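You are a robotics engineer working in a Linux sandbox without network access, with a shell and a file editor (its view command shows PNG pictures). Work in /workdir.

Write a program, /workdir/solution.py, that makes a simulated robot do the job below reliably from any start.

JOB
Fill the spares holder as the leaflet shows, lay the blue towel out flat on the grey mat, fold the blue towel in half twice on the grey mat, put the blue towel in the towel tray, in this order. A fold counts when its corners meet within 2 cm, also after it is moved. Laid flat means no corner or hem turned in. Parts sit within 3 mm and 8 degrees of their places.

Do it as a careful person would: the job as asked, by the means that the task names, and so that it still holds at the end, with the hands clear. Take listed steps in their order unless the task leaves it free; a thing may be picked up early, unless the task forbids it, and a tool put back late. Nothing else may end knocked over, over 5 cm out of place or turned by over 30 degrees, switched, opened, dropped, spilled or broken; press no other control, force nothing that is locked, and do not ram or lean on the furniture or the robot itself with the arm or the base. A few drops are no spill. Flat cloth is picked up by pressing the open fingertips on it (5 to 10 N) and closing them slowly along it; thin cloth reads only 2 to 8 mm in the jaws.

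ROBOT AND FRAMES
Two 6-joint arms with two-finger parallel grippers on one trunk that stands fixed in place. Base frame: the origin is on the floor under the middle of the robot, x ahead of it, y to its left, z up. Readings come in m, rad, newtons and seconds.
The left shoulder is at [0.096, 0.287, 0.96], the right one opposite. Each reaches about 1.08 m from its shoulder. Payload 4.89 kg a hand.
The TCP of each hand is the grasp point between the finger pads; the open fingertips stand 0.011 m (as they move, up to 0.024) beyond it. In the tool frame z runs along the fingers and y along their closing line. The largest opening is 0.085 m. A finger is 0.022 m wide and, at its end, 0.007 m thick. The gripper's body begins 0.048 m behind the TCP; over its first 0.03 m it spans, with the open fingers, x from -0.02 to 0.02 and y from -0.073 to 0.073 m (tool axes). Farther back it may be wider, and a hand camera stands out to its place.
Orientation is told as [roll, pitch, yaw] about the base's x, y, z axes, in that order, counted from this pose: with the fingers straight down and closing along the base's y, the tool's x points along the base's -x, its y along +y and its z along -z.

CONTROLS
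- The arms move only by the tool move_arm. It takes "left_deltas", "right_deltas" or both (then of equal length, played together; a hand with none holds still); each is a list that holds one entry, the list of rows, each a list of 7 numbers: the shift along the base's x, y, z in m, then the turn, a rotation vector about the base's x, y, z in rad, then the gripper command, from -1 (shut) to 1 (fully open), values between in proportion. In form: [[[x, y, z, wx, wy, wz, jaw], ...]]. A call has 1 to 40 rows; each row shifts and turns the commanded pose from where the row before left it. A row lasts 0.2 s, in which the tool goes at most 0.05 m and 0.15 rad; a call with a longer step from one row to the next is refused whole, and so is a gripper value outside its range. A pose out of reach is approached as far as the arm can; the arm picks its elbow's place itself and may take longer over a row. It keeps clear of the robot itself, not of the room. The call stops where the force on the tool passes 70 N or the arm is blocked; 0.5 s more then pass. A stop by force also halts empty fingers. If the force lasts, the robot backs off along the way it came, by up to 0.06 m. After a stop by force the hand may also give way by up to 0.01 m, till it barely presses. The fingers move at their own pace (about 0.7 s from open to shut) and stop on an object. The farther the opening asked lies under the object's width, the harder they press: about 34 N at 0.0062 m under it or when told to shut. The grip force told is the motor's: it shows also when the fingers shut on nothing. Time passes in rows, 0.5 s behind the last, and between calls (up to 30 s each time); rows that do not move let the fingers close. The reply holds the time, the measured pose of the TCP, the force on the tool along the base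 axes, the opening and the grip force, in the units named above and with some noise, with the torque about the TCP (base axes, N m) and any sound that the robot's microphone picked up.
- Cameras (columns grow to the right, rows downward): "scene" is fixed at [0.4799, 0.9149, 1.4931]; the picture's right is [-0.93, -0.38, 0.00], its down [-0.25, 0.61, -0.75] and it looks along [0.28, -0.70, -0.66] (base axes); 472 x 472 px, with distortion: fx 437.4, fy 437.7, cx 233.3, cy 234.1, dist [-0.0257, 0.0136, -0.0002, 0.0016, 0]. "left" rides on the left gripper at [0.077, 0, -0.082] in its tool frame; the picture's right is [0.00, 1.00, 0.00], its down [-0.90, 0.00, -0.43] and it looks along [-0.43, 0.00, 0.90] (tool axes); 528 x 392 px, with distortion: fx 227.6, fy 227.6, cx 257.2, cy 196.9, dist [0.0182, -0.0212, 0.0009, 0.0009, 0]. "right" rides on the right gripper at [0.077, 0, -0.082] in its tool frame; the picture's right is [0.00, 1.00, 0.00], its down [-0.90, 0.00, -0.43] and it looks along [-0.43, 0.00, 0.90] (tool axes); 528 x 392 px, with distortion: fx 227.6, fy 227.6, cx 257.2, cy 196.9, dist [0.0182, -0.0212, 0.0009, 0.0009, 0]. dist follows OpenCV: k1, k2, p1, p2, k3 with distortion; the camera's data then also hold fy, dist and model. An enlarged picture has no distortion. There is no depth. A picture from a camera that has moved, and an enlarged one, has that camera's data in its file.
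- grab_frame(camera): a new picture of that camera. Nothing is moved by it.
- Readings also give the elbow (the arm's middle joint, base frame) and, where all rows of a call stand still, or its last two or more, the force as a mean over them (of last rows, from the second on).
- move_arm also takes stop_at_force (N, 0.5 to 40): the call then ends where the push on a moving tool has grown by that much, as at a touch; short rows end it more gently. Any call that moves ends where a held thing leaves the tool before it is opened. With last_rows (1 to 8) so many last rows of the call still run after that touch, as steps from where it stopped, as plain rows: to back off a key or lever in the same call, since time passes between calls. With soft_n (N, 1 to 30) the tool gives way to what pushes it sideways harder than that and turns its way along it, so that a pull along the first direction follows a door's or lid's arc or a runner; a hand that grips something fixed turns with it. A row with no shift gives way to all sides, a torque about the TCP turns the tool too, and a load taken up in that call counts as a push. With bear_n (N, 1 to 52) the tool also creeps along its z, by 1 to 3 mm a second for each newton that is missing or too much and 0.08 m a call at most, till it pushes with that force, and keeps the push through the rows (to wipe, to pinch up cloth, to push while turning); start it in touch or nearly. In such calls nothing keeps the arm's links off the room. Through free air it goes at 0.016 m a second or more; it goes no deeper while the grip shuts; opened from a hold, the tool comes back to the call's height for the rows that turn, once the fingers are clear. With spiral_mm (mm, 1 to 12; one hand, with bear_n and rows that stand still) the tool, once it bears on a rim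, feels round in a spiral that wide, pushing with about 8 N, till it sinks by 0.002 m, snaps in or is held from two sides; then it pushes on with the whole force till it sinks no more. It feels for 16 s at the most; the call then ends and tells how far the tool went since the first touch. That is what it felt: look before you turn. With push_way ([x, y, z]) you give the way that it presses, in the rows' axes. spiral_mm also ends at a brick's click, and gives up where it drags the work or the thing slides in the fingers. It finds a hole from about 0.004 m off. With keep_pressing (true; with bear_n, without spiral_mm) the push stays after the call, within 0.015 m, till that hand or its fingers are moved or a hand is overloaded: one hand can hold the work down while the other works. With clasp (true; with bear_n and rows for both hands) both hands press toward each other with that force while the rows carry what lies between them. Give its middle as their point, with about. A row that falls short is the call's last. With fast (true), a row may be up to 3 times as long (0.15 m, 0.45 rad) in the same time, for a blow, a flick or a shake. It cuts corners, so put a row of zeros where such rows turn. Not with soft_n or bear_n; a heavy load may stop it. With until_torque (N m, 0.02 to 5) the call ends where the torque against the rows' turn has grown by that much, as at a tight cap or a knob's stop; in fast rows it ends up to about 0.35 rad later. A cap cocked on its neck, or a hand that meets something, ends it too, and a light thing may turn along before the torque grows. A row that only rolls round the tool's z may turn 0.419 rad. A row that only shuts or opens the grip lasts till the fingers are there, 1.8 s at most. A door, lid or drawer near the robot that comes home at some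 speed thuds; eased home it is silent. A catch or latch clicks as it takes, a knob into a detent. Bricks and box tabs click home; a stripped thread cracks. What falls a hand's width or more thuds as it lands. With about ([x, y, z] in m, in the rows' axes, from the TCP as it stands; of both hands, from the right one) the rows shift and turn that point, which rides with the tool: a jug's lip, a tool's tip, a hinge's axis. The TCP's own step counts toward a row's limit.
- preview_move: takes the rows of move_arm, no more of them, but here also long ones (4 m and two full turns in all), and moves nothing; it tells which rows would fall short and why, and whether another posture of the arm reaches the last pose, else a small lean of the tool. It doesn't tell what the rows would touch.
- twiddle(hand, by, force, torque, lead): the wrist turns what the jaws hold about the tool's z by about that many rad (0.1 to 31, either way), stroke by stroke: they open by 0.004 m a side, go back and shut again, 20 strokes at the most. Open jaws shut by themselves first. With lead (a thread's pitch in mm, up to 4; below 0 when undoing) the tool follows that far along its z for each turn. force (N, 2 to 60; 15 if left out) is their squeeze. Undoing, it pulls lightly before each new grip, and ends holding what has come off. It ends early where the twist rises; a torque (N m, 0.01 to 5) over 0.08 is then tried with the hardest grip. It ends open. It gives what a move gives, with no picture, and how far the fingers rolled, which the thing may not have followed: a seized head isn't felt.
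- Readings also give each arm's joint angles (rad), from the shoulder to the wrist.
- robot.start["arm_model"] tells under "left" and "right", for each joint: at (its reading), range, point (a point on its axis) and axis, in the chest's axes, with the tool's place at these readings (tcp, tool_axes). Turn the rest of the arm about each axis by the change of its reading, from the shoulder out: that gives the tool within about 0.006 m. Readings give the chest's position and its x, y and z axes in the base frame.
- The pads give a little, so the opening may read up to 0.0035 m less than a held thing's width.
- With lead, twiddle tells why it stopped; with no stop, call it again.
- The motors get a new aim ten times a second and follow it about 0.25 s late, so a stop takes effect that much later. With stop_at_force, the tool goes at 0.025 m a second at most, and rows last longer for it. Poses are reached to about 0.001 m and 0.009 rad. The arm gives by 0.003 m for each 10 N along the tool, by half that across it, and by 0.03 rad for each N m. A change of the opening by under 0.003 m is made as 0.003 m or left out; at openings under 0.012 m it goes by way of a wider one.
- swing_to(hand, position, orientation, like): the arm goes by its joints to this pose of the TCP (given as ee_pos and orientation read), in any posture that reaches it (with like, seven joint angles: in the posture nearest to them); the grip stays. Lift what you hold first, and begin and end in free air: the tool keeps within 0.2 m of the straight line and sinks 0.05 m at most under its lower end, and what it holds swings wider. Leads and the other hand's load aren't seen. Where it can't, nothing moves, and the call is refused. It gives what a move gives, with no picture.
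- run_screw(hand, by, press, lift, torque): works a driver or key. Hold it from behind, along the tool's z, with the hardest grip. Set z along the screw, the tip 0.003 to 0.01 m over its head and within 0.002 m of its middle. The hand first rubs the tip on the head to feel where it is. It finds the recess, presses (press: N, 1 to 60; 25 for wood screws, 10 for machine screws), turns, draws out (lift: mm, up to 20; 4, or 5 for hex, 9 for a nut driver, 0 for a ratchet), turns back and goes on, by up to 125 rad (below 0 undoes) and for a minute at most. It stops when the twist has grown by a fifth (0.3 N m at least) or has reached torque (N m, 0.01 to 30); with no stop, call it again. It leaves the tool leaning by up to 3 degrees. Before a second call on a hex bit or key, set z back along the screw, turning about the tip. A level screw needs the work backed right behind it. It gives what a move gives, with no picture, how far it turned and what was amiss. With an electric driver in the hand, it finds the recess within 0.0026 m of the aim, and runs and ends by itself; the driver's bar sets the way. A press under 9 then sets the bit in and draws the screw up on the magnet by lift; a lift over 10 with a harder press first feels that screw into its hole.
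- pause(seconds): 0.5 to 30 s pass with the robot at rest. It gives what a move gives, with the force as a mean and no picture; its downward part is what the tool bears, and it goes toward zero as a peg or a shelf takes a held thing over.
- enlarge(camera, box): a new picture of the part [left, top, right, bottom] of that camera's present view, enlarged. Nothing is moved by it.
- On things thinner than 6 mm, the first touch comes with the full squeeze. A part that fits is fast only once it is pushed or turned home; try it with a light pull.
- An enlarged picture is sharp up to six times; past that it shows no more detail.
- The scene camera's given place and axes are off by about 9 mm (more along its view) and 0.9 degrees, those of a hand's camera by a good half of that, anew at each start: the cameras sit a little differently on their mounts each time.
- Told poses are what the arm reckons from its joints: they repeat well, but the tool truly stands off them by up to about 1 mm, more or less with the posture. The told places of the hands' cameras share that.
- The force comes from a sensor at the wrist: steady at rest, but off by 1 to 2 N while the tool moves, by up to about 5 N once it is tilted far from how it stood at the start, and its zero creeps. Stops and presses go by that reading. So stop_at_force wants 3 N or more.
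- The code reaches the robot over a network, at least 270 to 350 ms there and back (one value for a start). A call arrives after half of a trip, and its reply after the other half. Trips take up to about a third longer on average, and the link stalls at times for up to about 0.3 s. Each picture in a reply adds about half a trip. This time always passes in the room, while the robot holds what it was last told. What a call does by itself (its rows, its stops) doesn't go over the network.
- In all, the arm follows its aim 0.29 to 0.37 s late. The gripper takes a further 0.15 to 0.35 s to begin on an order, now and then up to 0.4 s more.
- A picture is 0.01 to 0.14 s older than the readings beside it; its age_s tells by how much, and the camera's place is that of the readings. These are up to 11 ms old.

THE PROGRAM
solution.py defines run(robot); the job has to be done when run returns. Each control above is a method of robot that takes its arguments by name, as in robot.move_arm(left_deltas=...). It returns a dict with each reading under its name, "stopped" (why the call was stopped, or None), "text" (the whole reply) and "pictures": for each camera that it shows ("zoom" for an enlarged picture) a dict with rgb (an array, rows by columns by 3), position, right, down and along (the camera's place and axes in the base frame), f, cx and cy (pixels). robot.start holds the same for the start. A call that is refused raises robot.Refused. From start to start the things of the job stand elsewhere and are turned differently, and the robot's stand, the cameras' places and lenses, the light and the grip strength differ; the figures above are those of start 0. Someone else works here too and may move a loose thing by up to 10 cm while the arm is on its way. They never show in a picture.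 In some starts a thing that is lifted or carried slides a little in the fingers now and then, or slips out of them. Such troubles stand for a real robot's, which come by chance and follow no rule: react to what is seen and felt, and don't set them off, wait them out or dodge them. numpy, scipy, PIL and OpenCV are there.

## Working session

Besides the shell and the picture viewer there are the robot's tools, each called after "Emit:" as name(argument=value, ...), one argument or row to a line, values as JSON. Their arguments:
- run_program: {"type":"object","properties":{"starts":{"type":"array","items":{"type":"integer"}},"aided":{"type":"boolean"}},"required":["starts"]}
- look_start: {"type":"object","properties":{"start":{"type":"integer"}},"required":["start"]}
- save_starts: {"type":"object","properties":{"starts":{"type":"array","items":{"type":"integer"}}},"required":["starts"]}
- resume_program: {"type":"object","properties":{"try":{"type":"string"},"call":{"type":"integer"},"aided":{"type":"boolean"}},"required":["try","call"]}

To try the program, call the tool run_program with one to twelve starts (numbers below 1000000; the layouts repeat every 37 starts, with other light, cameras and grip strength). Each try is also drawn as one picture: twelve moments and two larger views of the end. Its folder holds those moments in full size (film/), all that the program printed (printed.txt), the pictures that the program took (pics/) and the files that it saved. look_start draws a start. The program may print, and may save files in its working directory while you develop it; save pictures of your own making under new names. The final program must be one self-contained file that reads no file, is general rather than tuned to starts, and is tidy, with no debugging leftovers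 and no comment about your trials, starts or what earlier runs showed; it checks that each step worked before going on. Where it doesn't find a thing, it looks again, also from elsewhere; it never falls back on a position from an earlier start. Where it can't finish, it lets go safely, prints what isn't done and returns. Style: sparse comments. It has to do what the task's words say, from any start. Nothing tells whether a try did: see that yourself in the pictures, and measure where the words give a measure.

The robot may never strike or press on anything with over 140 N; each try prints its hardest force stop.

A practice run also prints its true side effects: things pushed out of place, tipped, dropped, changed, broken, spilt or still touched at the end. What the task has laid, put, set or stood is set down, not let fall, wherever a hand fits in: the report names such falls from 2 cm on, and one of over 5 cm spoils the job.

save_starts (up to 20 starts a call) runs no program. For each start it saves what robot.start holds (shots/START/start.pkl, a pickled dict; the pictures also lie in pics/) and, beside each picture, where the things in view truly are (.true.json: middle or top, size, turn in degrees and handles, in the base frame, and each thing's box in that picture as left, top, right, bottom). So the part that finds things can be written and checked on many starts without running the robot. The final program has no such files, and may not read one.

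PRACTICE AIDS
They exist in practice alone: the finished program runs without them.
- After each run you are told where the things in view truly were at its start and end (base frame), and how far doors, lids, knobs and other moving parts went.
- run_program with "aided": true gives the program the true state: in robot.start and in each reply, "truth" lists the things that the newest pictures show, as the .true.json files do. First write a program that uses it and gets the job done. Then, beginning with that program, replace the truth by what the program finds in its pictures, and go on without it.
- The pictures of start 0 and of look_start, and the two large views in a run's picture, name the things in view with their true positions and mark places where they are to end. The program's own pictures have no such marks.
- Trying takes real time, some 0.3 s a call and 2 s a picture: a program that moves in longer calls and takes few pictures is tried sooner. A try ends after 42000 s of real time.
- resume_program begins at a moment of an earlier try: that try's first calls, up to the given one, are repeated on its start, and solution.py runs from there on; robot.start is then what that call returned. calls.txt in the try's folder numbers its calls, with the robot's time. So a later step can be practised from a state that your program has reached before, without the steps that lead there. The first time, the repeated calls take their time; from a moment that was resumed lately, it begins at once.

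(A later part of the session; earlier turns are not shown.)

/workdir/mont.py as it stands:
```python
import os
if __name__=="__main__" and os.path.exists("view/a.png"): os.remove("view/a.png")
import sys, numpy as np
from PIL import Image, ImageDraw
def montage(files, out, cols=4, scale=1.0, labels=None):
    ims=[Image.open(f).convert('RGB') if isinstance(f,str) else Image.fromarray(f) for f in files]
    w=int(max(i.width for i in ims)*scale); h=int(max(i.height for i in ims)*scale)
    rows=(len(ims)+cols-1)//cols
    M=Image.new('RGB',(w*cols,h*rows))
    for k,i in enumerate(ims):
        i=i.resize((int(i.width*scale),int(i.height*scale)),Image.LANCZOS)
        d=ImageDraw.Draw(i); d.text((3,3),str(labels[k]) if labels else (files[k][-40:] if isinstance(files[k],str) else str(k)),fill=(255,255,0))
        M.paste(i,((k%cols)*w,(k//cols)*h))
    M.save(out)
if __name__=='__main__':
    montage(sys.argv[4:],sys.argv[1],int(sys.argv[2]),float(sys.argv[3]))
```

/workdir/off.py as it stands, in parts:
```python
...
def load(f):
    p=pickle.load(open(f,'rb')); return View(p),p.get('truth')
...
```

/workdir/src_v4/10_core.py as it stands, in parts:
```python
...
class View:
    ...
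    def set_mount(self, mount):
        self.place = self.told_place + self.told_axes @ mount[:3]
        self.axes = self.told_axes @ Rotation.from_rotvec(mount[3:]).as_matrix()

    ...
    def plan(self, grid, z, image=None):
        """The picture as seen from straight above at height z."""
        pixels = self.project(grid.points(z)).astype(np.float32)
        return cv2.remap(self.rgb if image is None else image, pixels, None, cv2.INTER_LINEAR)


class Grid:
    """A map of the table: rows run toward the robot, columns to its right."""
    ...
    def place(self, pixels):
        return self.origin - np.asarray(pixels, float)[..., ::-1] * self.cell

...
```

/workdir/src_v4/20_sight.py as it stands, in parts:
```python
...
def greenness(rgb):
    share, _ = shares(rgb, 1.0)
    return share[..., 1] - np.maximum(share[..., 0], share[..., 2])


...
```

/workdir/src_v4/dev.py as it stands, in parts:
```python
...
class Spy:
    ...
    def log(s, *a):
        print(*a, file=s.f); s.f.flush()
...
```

```bash
cd /workdir && cat src/20_sight.py && cat t_dry.py t_dry3.py t_cl.py && cat sm.sh dm.py crop.py ed.py
```

```text
USUAL_TABLE_HEIGHT = 0.74
MAT = 0.39
MAT_THICKNESS = 0.004
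TRAY = np.array([0.226, 0.236])
TRAY_RIM = 0.03


def shares(rgb, blur=0.7):
    """Red, green and blue relative to their mean, and that mean."""
    f = cv2.GaussianBlur(rgb.astype(np.float32), (0, 0), blur)
    mean = f.mean(-1)
    return (f + 4) / (mean[..., None] + 4), mean


def greenness(rgb):
    share, _ = shares(rgb, 1.0)
    return share[..., 1] - np.maximum(share[..., 0], share[..., 2])


def clear_of_fingers(view, points):
    """Which points lie in the picture and aren't hidden by the open gripper."""
    local = (points - view.place) @ view.axes
    u, v = np.moveaxis(local[..., :2] / np.maximum(local[..., 2:], 1e-3), -1, 0)
    pixels = view.project(points)
    inside = np.all((pixels > 1) & (pixels < np.array(view.rgb.shape[1::-1]) - 2), -1)
    return inside & (local[..., 2] > 0.02) & ((v < 0.13) | (abs(u) < 0.24) & (v < 0.55))


def find_rectangle(views, grid, z, size, near=None):
    """Middle of the grey rectangle of this size that has the green table round it, and how well it fits."""
    total, seen = np.zeros(grid.shape), np.zeros(grid.shape)
    for view in views:
        clear = clear_of_fingers(view, grid.points(z))
        total += clear * np.clip((greenness(view.plan(grid, z)) - 0.07) / 0.04, -1, 1)
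        seen += clear
    green = total / np.maximum(seen, 1)

    def summed(margin):
        cells = np.round((size + 2 * margin) / grid.cell).astype(int) | 1
        return ndimage.uniform_filter(green, cells, mode="constant") * cells.prod(), cells.prod()

    (outer, n_outer), (edge, n_edge), (inner, n_inner) = summed(0.014), summed(0), summed(-0.014)
    score = ((outer - edge) / (n_outer - n_edge) - (edge - inner) / (n_edge - n_inner) - inner / n_inner) / 3
    best = np.unravel_index(np.argmax(score), score.shape)
    return grid.place(best[::-1]), score[best]


def speckle_matches(views, grid, z, search):
    """Pixels at which two views show the same patch of the mat."""
    half, plans = 24, []
    for view in views:
        grey = view.plan(grid, z).astype(np.float32).mean(-1)
        points = grid.points(z)
        clear = clear_of_fingers(view, points) & (np.linalg.norm(points - view.place, axis=-1) < 0.5)
        band = cv2.GaussianBlur(grey, (0, 0), 1.2) - cv2.GaussianBlur(grey, (0, 0), 5)
        plans.append((np.clip(band, -8, 8), ndimage.minimum_filter(clear, 2 * half + 9)))
    matches, reach = [], half + search
    for row in range(reach, grid.shape[0] - reach, 36):
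        for column in range(reach, grid.shape[1] - reach, 36):
            for i, j in itertools.combinations([k for k, plan in enumerate(plans) if plan[1][row, column]], 2):
                patch = plans[i][0][row - half:row + half + 1, column - half:column + half + 1]
                area = plans[j][0][row - reach:row + reach + 1, column - reach:column + reach + 1]
                score = cv2.matchTemplate(area, patch, cv2.TM_CCOEFF_NORMED)
                r, c = np.unravel_index(np.argmax(score), score.shape)
                if score[r, c] > 0.55 and 0 < min(r, c) and max(r, c) < 2 * search:
                    shift = np.array([c + peak_offset(score[r, c - 1:c + 2]), r + peak_offset(score[r - 1:r + 2, c])]) - search
                    ends = grid.place([(column, row), (column, row) + shift])
                    matches.append((i, j, *(views[k].project([*xy, z]) for k, xy in zip((i, j), ends))))
    return matches


def peak_offset(three):
    a, b, c = three
    return 0.5 * (a - c) / min(a - 2 * b + c, -1e-9)


def fit_mounts(shots, mat, z):
    """How each hand camera sits on its mount, from views of the mat's speckles at height z."""
    views = [view for _, view in shots]
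    grid = Grid(mat, MAT / 2 - 0.006, 0.001)
    spread = np.tile([0.005] * 3 + [0.01] * 3, 2)
    mounts = np.zeros(12)

    def mount(values):
        for hand, view in shots:
            view.set_mount(values[:6] if hand == "left" else values[6:])

    for search in (22, 4):
        matches = speckle_matches(views, grid, z, search)
        if len(matches) < 40:
            raise Trouble("too little of the mat was seen to set up the cameras")
        owners = np.array([m[:2] for m in matches])
        pixels = np.array([m[2:] for m in matches])

        def misfit(values):
            mount(values)
            places = np.zeros(pixels.shape)
            for k in np.unique(owners):
                places[owners == k] = views[k].on_level(pixels[owners == k], z)
            return np.r_[(places[:, 0] - places[:, 1]).ravel() / 0.0005, values / spread]

        fit = least_squares(misfit, mounts, x_scale=spread, loss="soft_l1" if search > 4 else "cauchy")
        mounts = fit.x
        mount(mounts)
    return {"left": mounts[:6], "right": mounts[6:]}, 0.0005 * np.median(abs(fit.fun)), len(matches)


class Bench:
    """The table and the mat; finding them also sets up the hand cameras."""

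    def __init__(self, arms):
        self.arms = arms
        self.set_height(USUAL_TABLE_HEIGHT)
        self.find_mat()
        self.feel_height()
        self.set_up_cameras()

    def set_height(self, table_z):
        self.table_z, self.mat_z = table_z, table_z + MAT_THICKNESS

    def floor(self, xy):
        return np.where(np.abs(xy[..., :2] - self.mat).max(-1) < MAT / 2, self.mat_z, self.table_z)

    def aside(self, hand):
        return pose([0.58, self.mat[1] + SIDE[hand] * 0.36], self.table_z + 0.3)

    def find_mat(self):
        arms = self.arms
        for x, y, lean in ((0.66, 0.2, 0.15), (0.6, 0.3, 0.25), (0.74, 0.15, 0.1)):
            arms.move({**{h: pose((x, SIDE[h] * y), self.table_z + 0.34, 0, (lean, 0)) for h in HANDS}, **{h + "_width": FULL_OPEN for h in HANDS}})
            self.first_shots = [(h, arms.look(h)) for h in HANDS]
            self.mat, score = self.mat_in(self.first_shots)
            if score > 0.45:
                return
        raise Trouble("the grey mat was not found")

    def mat_in(self, shots):
        return find_rectangle([view for _, view in shots], Grid((0.85, 0), np.array([0.45, 0.55]), 0.002), self.mat_z, np.array([MAT, MAT]))

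    def feel_height(self):
        arms = self.arms
        spots = {h: arms.tips(h, self.mat + [-0.1, SIDE[h] * 0.11], self.mat_z + 0.012, 0) for h in HANDS}
        arms.move({**{h: raised(p, 0.1) for h, p in spots.items()}, **{h + "_width": 0.0 for h in HANDS}}, {**spots, "step": 0.03})
        arms.move({**spots, "rows": 14}, bear_n=5)
        heights = [fingertips(arms.measured(h))[2] for h in HANDS if arms.force(h)[2] > 3]
        if heights:
            self.set_height(np.mean(heights) + 0.0002 - MAT_THICKNESS)
        arms.move({h: raised(p, 0.1) for h, p in spots.items()})

    def set_up_cameras(self):
        arms, shots = self.arms, list(self.first_shots)
        for yaw, height, lean, x in ((1.4, 0.21, 0.0, -0.08), (0.0, 0.14, 0.4, -0.02), (-1.4, 0.21, 0.0, -0.08), (-2.8, 0.16, 0.0, -0.04)):
            leg = {h: pose(self.mat + [x, SIDE[h] * 0.19], self.table_z + height, SIDE[h] * yaw, (lean, 0)) for h in HANDS}
            arms.move({**leg, **{h + "_width": FULL_OPEN for h in HANDS}})
            shots += [(h, arms.look(h)) for h in HANDS]
        arms.mount = fit_mounts(shots, self.mat, self.mat_z)[0]
        self.mat = self.mat_in(self.first_shots)[0]
        grid = Grid(self.mat, MAT / 2 - 0.02, 0.004)
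        self.grey = {h: np.median(view.plan(grid, self.mat_z)[clear_of_fingers(view, grid.points(self.mat_z))], 0) for h, view in self.first_shots}
        arms.move({h: self.aside(h) for h in HANDS})
"""Dry run of the towel code on drawn pictures: catches coding errors and unreachable poses."""
import sys, os; sys.path.insert(0,'/workdir'); os.chdir('/tmp/m')
from solution import *
import solution
from mock import Mock
poly=[None]; MATXY=[None]
def pics(s,cam,box):
    R=Rotation.from_euler('xyz',s.r[cam+'_orientation']).as_matrix()@TOOL_DOWN
    ax=CAMERA_AXES@R.T
    f,cx,cy,w,h=228.,262.,196.,528,392
    if box is not None:
        k=528/(box[2]-box[0]); f*=k; cx=(cx-box[0])*k; cy=(cy-box[1])*k; h=int((box[3]-box[1])*k)
    p=dict(position=np.array(s.r[cam+'_ee_pos'])+R@CAMERA_PLACE,right=ax[0],down=ax[1],along=ax[2],f=f,cx=cx,cy=cy,rgb=np.zeros((h,w,3),np.uint8))
    v=View(p); xy=v.on_level(np.dstack(np.meshgrid(np.arange(w),np.arange(h))).astype(float),0.746)
    img=np.zeros((h,w,3),np.uint8); img[:]=(90,125,95)
    img[np.abs(xy-MATXY[0]).max(-1)<0.195]=(130,130,130)
    img[np.all(np.abs(xy-MATXY[0]-[0.15,-0.345])<TRAY/2,-1)]=(60,60,62)
    P=np.array(poly[0])+MATXY[0]; ins=np.ones((h,w),bool)
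    for a,b in zip(P,np.roll(P,-1,0)): ins&=((xy-a)@across(b-a))>0
    img[ins]=(60,100,190); p['rgb']=img; p['truth']=[]; return p
def rect(x0,x1,y0,y1): return [(x1,y1),(x0,y1),(x0,y0),(x1,y0)]
def setup(mat):
    MATXY[0]=np.array(mat); m=Mock(1,pics)
    return resume(m,f"# mounts {{'left':[0]*6,'right':[0]*6}} grey {{'left':np.array([130.]*3),'right':np.array([130.]*3)}} mat {list(mat)}")
def attempt(name,fn):
    try: fn(); print(name,'ok')
    except Trouble as e: print(name,'TROUBLE',e)
if __name__=='__main__':
  for mat in ((0.871,-0.1),(0.871,0.1),(0.821,0.0)):
    A,B=setup(mat); S=Spreading(A,B); F=Folding(A,B); print(mat)
    poly[0]=rect(-0.2,-0.04,-0.45,-0.28); attempt('open_out',lambda:S.open_out(S.survey())); S.set_down()
    poly[0]=[(0.0,0.0),(-0.15,-0.1),(-0.1,-0.42),(-0.02,-0.2)]; attempt('open_out',lambda:S.open_out(S.survey())); S.set_down()
    for L,W in (TOWEL,TOWEL[::-1]):
        poly[0]=rect(-L/2,L/2,-W/2-.01,W/2-.01); [(attempt('lay_again',lambda:S.lay_again(S.survey(),e)),S.set_down()) for e in ('near','far')]
        attempt('flat',lambda:print(S.lay_flat(1).share))
        attempt('fold1',lambda:F.first_fold(F.survey()))
        poly[0]=rect(-L/2,0,-W/2,W/2); attempt('fold2',lambda:F.second_fold(F.survey()))
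        poly[0]=rect(-L/2,0,-.1,W/2-.1); attempt('tray',lambda:F.to_tray(F.survey(),F.find_tray()[0]))
from t_dry import *
for mat in ((0.871,-0.1),(0.871,0.1),(0.821,0.0),(0.821,-0.1)):
    A,B=setup(mat); S=Spreading(A,B); F=Folding(A,B); print(mat)
    A.robot.thing=lambda n:{'own_corners':[[0,0,0]]*4,'lies_open':1,'top_z':0,'top':[0,0,0]}
    poly[0]=[(0.06,0.0),(-0.15,0.0),(-0.2,-0.42),(-0.02,-0.2)]; attempt('open_out',lambda:S.open_out(S.survey())); S.set_down()
    for L,W in (TOWEL,TOWEL[::-1]):
        for top in HANDS:
            poly[0]=rect(-L/2,L/2,-W/2-.01,W/2-.01); c=S.survey().named()
            attempt('diamond '+top,lambda:S.comb({h:c['far',h] for h in HANDS},top)); S.set_down()
            s=-SIDE[top]; t=np.array([.07,s*.03]); a=np.array([-.707,s*.707])*W; b=np.array([-.707,-s*.707])*L
            poly[0]=[t,t+a,t+a+b,t+b][::int(s)]; sh=S.survey()
            attempt('comb',lambda:S.comb({OTHER[top]: sh.tip(np.array([1.0, 0])), top: sh.tip(np.array([0, SIDE[top]]))})); S.set_down()
        poly[0]=rect(-L/2,L/2,-W/2-.01,W/2-.01)
        attempt('fold1',lambda:F.first_fold(F.survey()))
        poly[0]=rect(-L/2-.015,-.015,-W/2,W/2); attempt('fold2',lambda:F.second_fold(F.survey())); F.set_down()
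        poly[0]=rect(-.135,L/2-.135,-.08,W/2-.08); attempt('tray',lambda:F.to_tray(F.survey(),F.find_tray()[0]))
from t_dry import *
for mat in ((0.871,0.1),(0.821,-0.1),(0.821,0.1)):
  A,B=setup(mat); S=Spreading(A,B); print(mat)
  for ahead in (None,'left','right'):
    for lean in (0,0.3,0.5):
      row=[]
      for span in (0.11,0.13,0.15,0.17,0.2):
        turn=-SIDE[ahead]*np.pi/4 if ahead else 0; way=heading(turn)
        end=[0.07,-SIDE[ahead]*0.03]-SIDE[ahead]*across(way)*(span/2+.05)-0.013*way if ahead else np.array([.125,0]); run=.44 if ahead else .405
        cs=[]
        for back,z in ((run,.35),(run,.2),(run/2,.06),(0,.02)):
            P={h:A.tips(h,B.mat+end-way*back+SIDE[h]*across(way)*span/2,B.mat_z+z,turn,-SIDE[h]*across(way)*lean*((h!=ahead) if ahead else .5)) for h in HANDS}
            cs.append(A.clearance(P,{h:0 for h in HANDS}))
        row.append('%4.0f/%4.0f'%(min(cs)*1000,cs[-1]*1000))
      print('  ',ahead,lean,*row)
#!/bin/bash
# sm.sh RUN [pattern]: compact notes per start
P=${2:-'survey.*\||corner|trouble|length|share 0.[6-9]|result'}
for d in $(ls -d runs/$1_start* | sort -V); do echo "== ${d##*start}"; grep -h '^#' $d/log.txt | grep -E "$P" | sed -E 's/^# //; s/survey/S/; s/share //; s/^corner //; s/ mid .*//; s/length [0-9]+/L/; s/true //; s/truth/t/; s/short /s/; s/cut /c/; s/ side /,/; s/ z /z/; s/left/l/; s/right/r/; s/ first//; s/ ironed/I/' | cut -c1-150 | awk '/^(L|[0-9]+ [lr])/{printf "%s; ",$0; n=1; next}{if(n)print ""; n=0; print}END{if(n)print ""}'; done
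"""dm.py cols scale run:first:count ... -> montage of survey dumps"""
import sys,glob,os,cv2,numpy as np
from mont import montage
out=[]
for a in sys.argv[3:]:
    run,first,count=(a.split(':')+['0','99'])[:3] if a.count(':')==0 else a.split(':')
    fs=sorted(glob.glob(f'runs/{run[:3]}_start{run[4:]}/d_*.png'))[int(first):][:int(count)]
    for f in fs:
        im=cv2.imread(f)[...,::-1]
        out.append((np.clip(im.astype(float)*1.35,0,255).astype(np.uint8),run+' '+f.split('d_')[1][:-4]))
if os.path.exists('view/a.png'): os.remove('view/a.png')
montage([s[0] for s in out],'view/a.png',int(sys.argv[1]),float(sys.argv[2]),[s[1] for s in out])
"""crop.py cols half run:n:hand:corner ... -> crops round a true corner"""
from off import *
import os
out=[]
for a in sys.argv[3:]:
    run,n,hand=a.split(':')[:3]
    f=glob.glob(f'runs/{run[:3]}_start{run[4:]}/p{int(n):03d}_{hand}*.pkl')[0]
    v,tr=load(f); im=np.clip(v.rgb.astype(float)*1.5,0,255).astype(np.uint8)
    P=v.project(np.array(thing(tr,'blue towel')['own_corners'])); c=P[np.argmin(np.linalg.norm(P-np.array(im.shape[1::-1])/2,axis=1))]
    h=int(sys.argv[2]); k=200/h
    M=np.array([[-k,0,200+k*c[0]],[0,-k,200+k*c[1]]]); im=cv2.warpAffine(im,M,(400,400),flags=cv2.INTER_CUBIC)
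    for p in P: cv2.circle(im,tuple(np.int32(M@[*p,1])),4,(255,0,0),1)
    out.append((im,a))
if os.path.exists('view/a.png'): os.remove('view/a.png')
montage([s[0] for s in out],'view/a.png',int(sys.argv[1]),1.0,[s[1] for s in out])
class Ed:
    def __init__(s,p): s.p='/workdir/'+p; s.s=open(s.p).read()
    def rep(s,a,b):
        assert s.s.count(a)>=1,a
        s.s=s.s.replace(a,b); return s
    def between(s,a,b,new):
        i=s.s.index(a); j=s.s.index(b,i) if b else len(s.s); s.s=s.s[:i]+new+s.s[j:]; return s
    def save(s): open(s.p,'w').write(s.s)
```

```bash
cd /workdir && cat src_v4/50_fold.py | sed -n 1,90p; ls runs | tail -15; ./sm.sh 026 'result|trouble' | head -80
```

```text
class Folding(TowelWork):
    """Folds the flat towel twice and brings it to the tray."""

    def pinch(self, grips):
        """Pinch up a ridge at each place, along its yaw."""
        for width in (PINCH + 0.006, PINCH + 0.016):
            spots = {h: self.touching(h, xy, self.mat_z, yaw, width) for h, (xy, yaw) in grips.items() if h not in self.holding}
            if spots:
                self.close_on(spots, width, {h: np.zeros(2) for h in spots})
        if set(grips) - self.holding:
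            raise Trouble("the towel would not be pinched")

    def first_fold(self, shape):
        """Lift the towel by its middle line, so that the halves fall together, and lay it down."""
        arms, corners = self.arms, shape.named()
        ends = {h: (corners["near", h] + corners["far", h]) / 2 for h in HANDS}
        line = unit(ends["left"] - ends["right"])
        grips = {h: (xy + line * (line @ (shape.nearest(xy) - xy) - SIDE[h] * 0.014), bearing(-SIDE[h] * line)) for h, xy in ends.items()}
        arms.move({h: arms.tips(h, xy, self.mat_z + 0.12, yaw) for h, (xy, yaw) in grips.items()})
        self.pinch(grips)
        self.note("peek", HANDS)
        span = distance(grips["left"][0], grips["right"][0]) + 0.004
        drop = distance(corners["near", "left"], corners["far", "left"]) / 2 - 0.015
        self.carry({**{h: arms.tips(h, xy + SIDE[h] * line * 0.002, self.mat_z + drop + 0.02) for h, (xy, _) in grips.items()}, "step": 0.025},
                   {h: arms.tips(h, self.mat + [-0.1, SIDE[h] * span / 2], self.mat_z + drop + 0.02, -SIDE[h] * np.pi / 2) for h in HANDS})
        self.note("peek", HANDS)
        self.lay({h: self.mat + [-0.015, SIDE[h] * span / 2] for h in HANDS}, np.array([1.0, 0]), 0.2, drop, low=0.006)
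        self.wipe_out({h: np.array([1.0, 0]) for h in HANDS}, 0.016, self.mat_z + 0.003)

    def lean(self, hand, lean):
        """Lean the hand about its fingertips."""
        tips = fingertips(self.arms.aim[hand])
        self.carry({hand: self.arms.tips(hand, tips[:2], tips[2], lean=lean)})

    def second_fold(self, shape, depth=0.034, offset=0.008):
        """As the first; one hand scoops both hems up in their middle, the other pinches the crease."""
        arms, corners = self.arms, shape.named()
        far = "left" if self.mat[1] > 0 else "right"
        near = OTHER[far]
        hem = unit(corners["near", "left"] - corners["near", "right"])
        line = -across(hem)
        middles = {end: (corners[end, "left"] + corners[end, "right"]) / 2 for end in ("near", "far")}
        middles = {end: xy + line * (line @ (shape.nearest(xy) - xy)) for end, xy in middles.items()}
        edge, crease = middles["near"] + offset * hem, middles["far"] - 0.012 * line
        yaws = {near: bearing(line) - SIDE[near] * np.pi / 2, far: arms.roll_limit(far, crease, bearing(line) - SIDE[far] * np.pi)}
        arms.move({far: self.bench.aside(far)}, {near: arms.tips(near, edge, self.mat_z + 0.12, yaws[near])})
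        self.scoop({near: (edge, line, yaws[near])}, depth, 2)
        self.note("peek", [near])
        if arms.width(near) < HELD:
            raise Trouble("the towel's hems would not be picked up")
        self.holding.add(near)
        leans = {near: (0.7, 0.0), far: (0.0, 0.0)}
        self.lean(near, leans[near])
        arms.move({far: arms.tips(far, crease + [0, SIDE[far] * 0.12], self.mat_z + 0.16, yaws[far])}, {far: arms.tips(far, crease, self.mat_z + 0.08)})
        self.pinch({far: (crease, yaws[far])})
        self.note("peek", HANDS)
        drop = distance(corners["near", "left"], corners["near", "right"]) / 2 - 0.005
        span = line @ (crease - edge) - depth + 0.003
        x = {near: self.mat[0] - 0.12, far: self.mat[0] - 0.12 + span}
        goals = {h: np.array([x[h], self.mat[1] - 0.08 + offset * (h == near)]) for h in HANDS}
        yaws = {near: -SIDE[near] * np.pi / 2, far: arms.roll_limit(far, goals[far], -SIDE[far] * np.pi)}
        self.carry({**{h: arms.tips(h, fingertips(arms.aim[h])[:2], self.mat_z + drop + 0.02, lean=leans[h]) for h in HANDS}, "step": 0.025},
                   {h: arms.tips(h, goals[h] + [0, 0.12], self.mat_z + drop + 0.02, yaws[h], leans[h]) for h in HANDS})
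        self.note("peek", HANDS)
        self.lay(goals, np.array([0, -1.0]), 0.2, drop, leans, 0.01)
        self.note("peek", HANDS)
        self.wipe_out({far: np.array([0, -1.0])}, 0.016, self.mat_z + 0.006)
        arms.move({far: shifted(arms.aim[far], (0, SIDE[far] * 0.12), 0.08)}, {far: self.bench.aside(far)})
        arms.move({near + "_width": 0.016}, {near: shifted(arms.aim[near], (-0.03, 0), 0.03), "step": 0.015}, {near: raised(arms.aim[near], 0.12)})
        self.holding.clear()

    def find_tray(self):
        grid = Grid(self.mat + [0.12, -0.38], np.array([0.26, 0.3]), 0.002)
        for offset in ((-0.02, -0.33), (0.02, -0.42), (-0.08, -0.25)):
            view = self.look_from("right", offset, 0.3)
            middle, score = find_rectangle([view], grid, self.table_z + TRAY_RIM, TRAY)
            self.note("tray", middle, score)
            if score > 0.4:
                return middle, view
        raise Trouble("the tray was not found")

    def to_tray(self, shape, tray, depth=0.04):
        """Draw the folded towel by its closed corner over the rim, so that it keeps its shape."""
        arms, corners = self.arms, shape.named()
        into = self.diagonals(corners, "far")["right"]
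        edges = self.look_at_tips({"right": (corners["far", "right"], into, bearing(into) - np.pi / 2)})
        self.scoop(edges, depth, 4)
        if "right" not in self.holding:
025_start5
025_start6
025_start7
026_start1
026_start16
026_start17
026_start18
026_start2
026_start20
026_start21
026_start3
026_start4
026_start5
026_start6
026_start7
== 1
trouble 53 the gas lens slipped from the fingers
trouble 306 the r hand can't reach the towel
trouble end the towel is not laid flat
== 2
trouble 216 the hands would get in each other's way
trouble end the towel is not laid flat
== 3
trouble 251 stopped in row 6 (l hand): the held thing left the tool; the commanded pose is now the measured one
trouble 285 the hands would get in each other's way
trouble end the towel is not laid flat
== 4
result fold1 218 gaps [16, 32, 261, 273, 276, 287] [[-2, 0, 5], [-2, 2, 1], [-3, -13, 5], [28, -11, 1]]
result fold2 249 gaps [11, 17, 19, 22, 32, 33] [[-3, 2, 1], [7, 4, 6], [6, -13, 8], [28, 11, 2]]
result tray 264 gaps [12, 19, 22, 27, 29, 31] [[-40, 45, 2], [-22, 42, 6], [-29, 21, 8], [-11, 46, 4]]
== 5
result fold1 319 gaps [17, 28, 257, 270, 274, 287] [[17, -12, 22], [-2, -16, 5], [-2, 1, 1], [-2, -1, 4]]
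result fold2 350 gaps [6, 17, 19, 22, 22, 37] [[14, 8, 1], [-6, -22, 9], [-3, 0, 6], [0, -2, 1]]
result tray 365 gaps [3, 17, 18, 25, 25, 40] [[-52, 99, 3], [-73, 66, 10], [-66, 90, 11], [-65, 90, 8]]
== 6
trouble 221 the hands would get in each other's way
trouble end the towel is not laid flat
== 7
result fold1 309 gaps [24, 28, 255, 262, 271, 280] [[21, 5, 15], [20, 16, 5], [-2, -1, 2], [-1, -3, 10]]
result fold2 340 gaps [21, 31, 34, 36, 36, 48] [[41, 6, 21], [23, -23, 10], [-2, 1, 1], [20, 9, 22]]
result tray 355 gaps [26, 27, 29, 36, 36, 56] [[-44, 96, 12], [-79, 100, 3], [-96, 118, 13], [-62, 112, 23]]
== 16
result fold1 268 gaps [9, 23, 305, 313, 314, 322] [[20, -10, 3], [-2, -2, 1], [-2, 2, 1], [-2, -6, 6]]
result fold2 299 gaps [10, 16, 18, 20, 29, 36] [[25, 2, 1], [5, -3, 1], [-3, -1, 6], [-6, -16, 5]]
result tray 314 gaps [5, 12, 17, 23, 24, 31] [[-54, 80, 1], [-64, 77, 7], [-67, 76, 11], [-70, 54, 7]]
== 17
trouble 178 the towel slipped from the l hand
trouble 233 the towel slipped from the l hand
result fold1 337 gaps [20, 28, 263, 270, 274, 283] [[12, 11, 3], [23, 6, 5], [-3, -3, 3], [-2, -2, 9]]
result fold2 368 gaps [8, 18, 34, 36, 50, 52] [[47, 11, 6], [50, 5, 1], [-2, 2, 1], [15, 1, 8]]
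result tray 383 gaps [12, 19, 21, 27, 35, 44] [[-24, 66, 9], [-31, 71, 1], [-65, 80, 1], [-50, 73, 10]]
== 18
trouble 177 the towel slipped from the l hand
trouble 218 the hands would get in each other's way
trouble end the towel is not laid flat
== 20
result fold1 220 gaps [27, 32, 268, 273, 277, 279] [[-2, -3, 1], [-1, 2, 1], [26, -1, 4], [28, 5, 10]]
result fold2 251 gaps [5, 30, 42, 47, 51, 56] [[3, 0, 1], [-2, 2, 1], [45, 5, 4], [47, -25, 1]]
result tray 266 gaps [5, 26, 39, 40, 44, 45] [[-67, 68, 1], [-72, 70, 1], [-29, 64, 6], [-38, 40, 1]]
== 21
result fold1 303 gaps [23, 30, 252, 267, 273, 288] [[-1, -2, 5], [-2, -4, 13], [23, 11, 6], [-3, 19, 13]]
result fold2 334 gaps [15, 28, 36, 42, 45, 46] [[-3, -12, 1], [-4, -4, 14], [32, 16, 4], [20, -28, 1]]
result tray 349 gaps [16, 33, 39, 40, 42, 50] [[-33, 49, 1], [-30, 52, 16], [8, 44, 8], [-33, 16, 1]]
```

```bash
cd /workdir && cp -r src src_v5 && cat off.py | head -40 && cat mock.py | head -40 && ls runs/026_start4 | head -20
```

```text
import pickle,glob,numpy as np,cv2,time,sys
from mont import montage
for f in ('10_core','20_sight')+tuple(getattr(sys,'extra',())): exec(open(f'src/{f}.py').read(),globals())
def load(f):
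    p=pickle.load(open(f,'rb')); return View(p),p.get('truth')
def thing(t,n): return next((x for x in t if x['name']==n),None)
"""Kinematic stand-in for the robot with replayed pictures: catches coding errors only."""
import pickle,glob,numpy as np,sys,os
from scipy.spatial.transform import Rotation
class Mock:
    class Refused(Exception): pass
    def __init__(s,start,pics):
        s.start=pickle.load(open(f'/workdir/shots/{start}/start.pkl','rb')); s.r={k:v for k,v in s.start.items() if k!='pictures'}; s.pics=pics; s.hold=None
    def reply(s,**k): return dict(s.r,stopped=None,text='',pictures={},**k)
    def move_arm(s,**kw):
        for h in('left','right'):
            if h+'_deltas' in kw:
                rows=np.array(kw[h+'_deltas'][0]); assert 1<=len(rows)<=40 and np.linalg.norm(rows[:,:3],axis=1).max()<=0.05 and np.linalg.norm(rows[:,3:6],axis=1).max()<=0.15,rows
                R=Rotation.from_euler('xyz',s.r[h+'_orientation'])
                for r in rows: R=Rotation.from_rotvec(r[3:6])*R
                s.r[h+'_orientation']=R.as_euler('xyz').tolist(); s.r[h+'_ee_pos']=(s.r[h+'_ee_pos']+rows[:,:3].sum(0)-[0,0,0.016*('spiral_mm' in kw)]).tolist()
                s.r[h+'_gripper_width']=max((rows[-1,6]+1)/2*0.085,s.hold() if s.hold else 0.002)
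        s.r['t']+=1
        return s.reply()
    def pause(s,**k): return s.reply()
    def grab_frame(s,camera,box=None):
        r=s.reply(); p=s.pics(s,camera,box); r['pictures']={camera if box is None else 'zoom':p}; r['truth']=p.get('truth'); return r
    def enlarge(s,camera,box):
        assert 0<=box[0]<box[2]<=528 and 0<=box[1]<box[3]<=392,box
        return s.grab_frame(camera,box)
calls.txt
d_137.png
d_148.png
d_169.png
d_183.png
d_203.png
d_218.png
d_249.png
film
film.png
log.txt
p002_left_left.pkl
p003_right_right.pkl
p008_left_left.pkl
p009_right_right.pkl
p011_left_left.pkl
p012_right_right.pkl
p014_left_left.pkl
p015_right_right.pkl
p017_left_left.pkl
```

```bash
cd /workdir && cat > t_edge.py <<'E'
from off import *
import re
ims=[]
for d in sorted(glob.glob('runs/026_start*')):
    line=[l for l in open(d+'/log.txt') if l.startswith('# mounts')][0]
    mounts,grey,mat=[eval(x) for x in re.match(r'# mounts (.*) grey (.*) mat (.*)',line).groups()]
    mat=np.array(mat); views=[]
    for f,h in (('p002_left_left','left'),('p003_right_right','right')):
        v,t=load(f'{d}/{f}.pkl'); v.set_mount(np.array(mounts[h])); views.append(v)
    grid=Grid(mat-[0.25,0],np.array([0.05,0.15]),0.001)
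    out=[]
    for v in views:
        g=np.median(greenness(v.plan(grid,0.74)),axis=1)
        k=np.argmax(g); e=k+np.argmax(g[k:]<g[k]/2)
        out+= [round(g[k],2), round((grid.place((0,e))[0]-mat[0])*1000), round(g[e+8:].max(),2)]
    print(d,mat.round(3),out)
    ims.append(views[0].plan(grid,0.74))
montage(ims,'view/a.png',4,1.2,['']*12)
E
python3 t_edge.py
```

```text
runs/026_start1 [0.872 0.1  ] [np.float32(0.14), -221, np.float32(-0.09), np.float32(0.12), -221, np.float32(-0.08)]
runs/026_start16 [0.82 0.05] [np.float32(0.14), -221, np.float32(-0.03), np.float32(0.09), -225, np.float32(-0.01)]
runs/026_start17 [0.82  0.052] [np.float32(0.13), -220, np.float32(-0.07), np.float32(0.11), -221, np.float32(-0.06)]
runs/026_start18 [ 0.82 -0.05] [np.float32(0.16), -220, np.float32(-0.07), np.float32(0.11), -220, np.float32(-0.0)]
runs/026_start2 [ 0.82 -0.05] [np.float32(0.16), -220, np.float32(-0.04), np.float32(0.12), -221, np.float32(-0.05)]
runs/026_start20 [0.82 0.  ] [np.float32(0.18), -220, np.float32(-0.06), np.float32(0.11), -219, np.float32(-0.01)]
runs/026_start21 [0.87 0.  ] [np.float32(0.11), -218, np.float32(-0.13), np.float32(0.15), -223, np.float32(-0.03)]
runs/026_start3 [0.82 0.  ] [np.float32(0.1), -218, np.float32(-0.14), np.float32(0.09), -218, np.float32(-0.14)]
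runs/026_start4 [0.82 0.  ] [np.float32(0.17), -222, np.float32(0.0), np.float32(0.1), -226, np.float32(-0.02)]
runs/026_start5 [0.82 0.05] [np.float32(0.18), -221, np.float32(0.0), np.float32(0.15), -221, np.float32(-0.05)]
runs/026_start6 [0.82 0.05] [np.float32(0.13), -220, np.float32(0.0), np.float32(0.1), -220, np.float32(-0.12)]
runs/026_start7 [0.82 0.  ] [np.float32(0.18), -222, np.float32(0.0), np.float32(0.15), -223, np.float32(0.0)]
```

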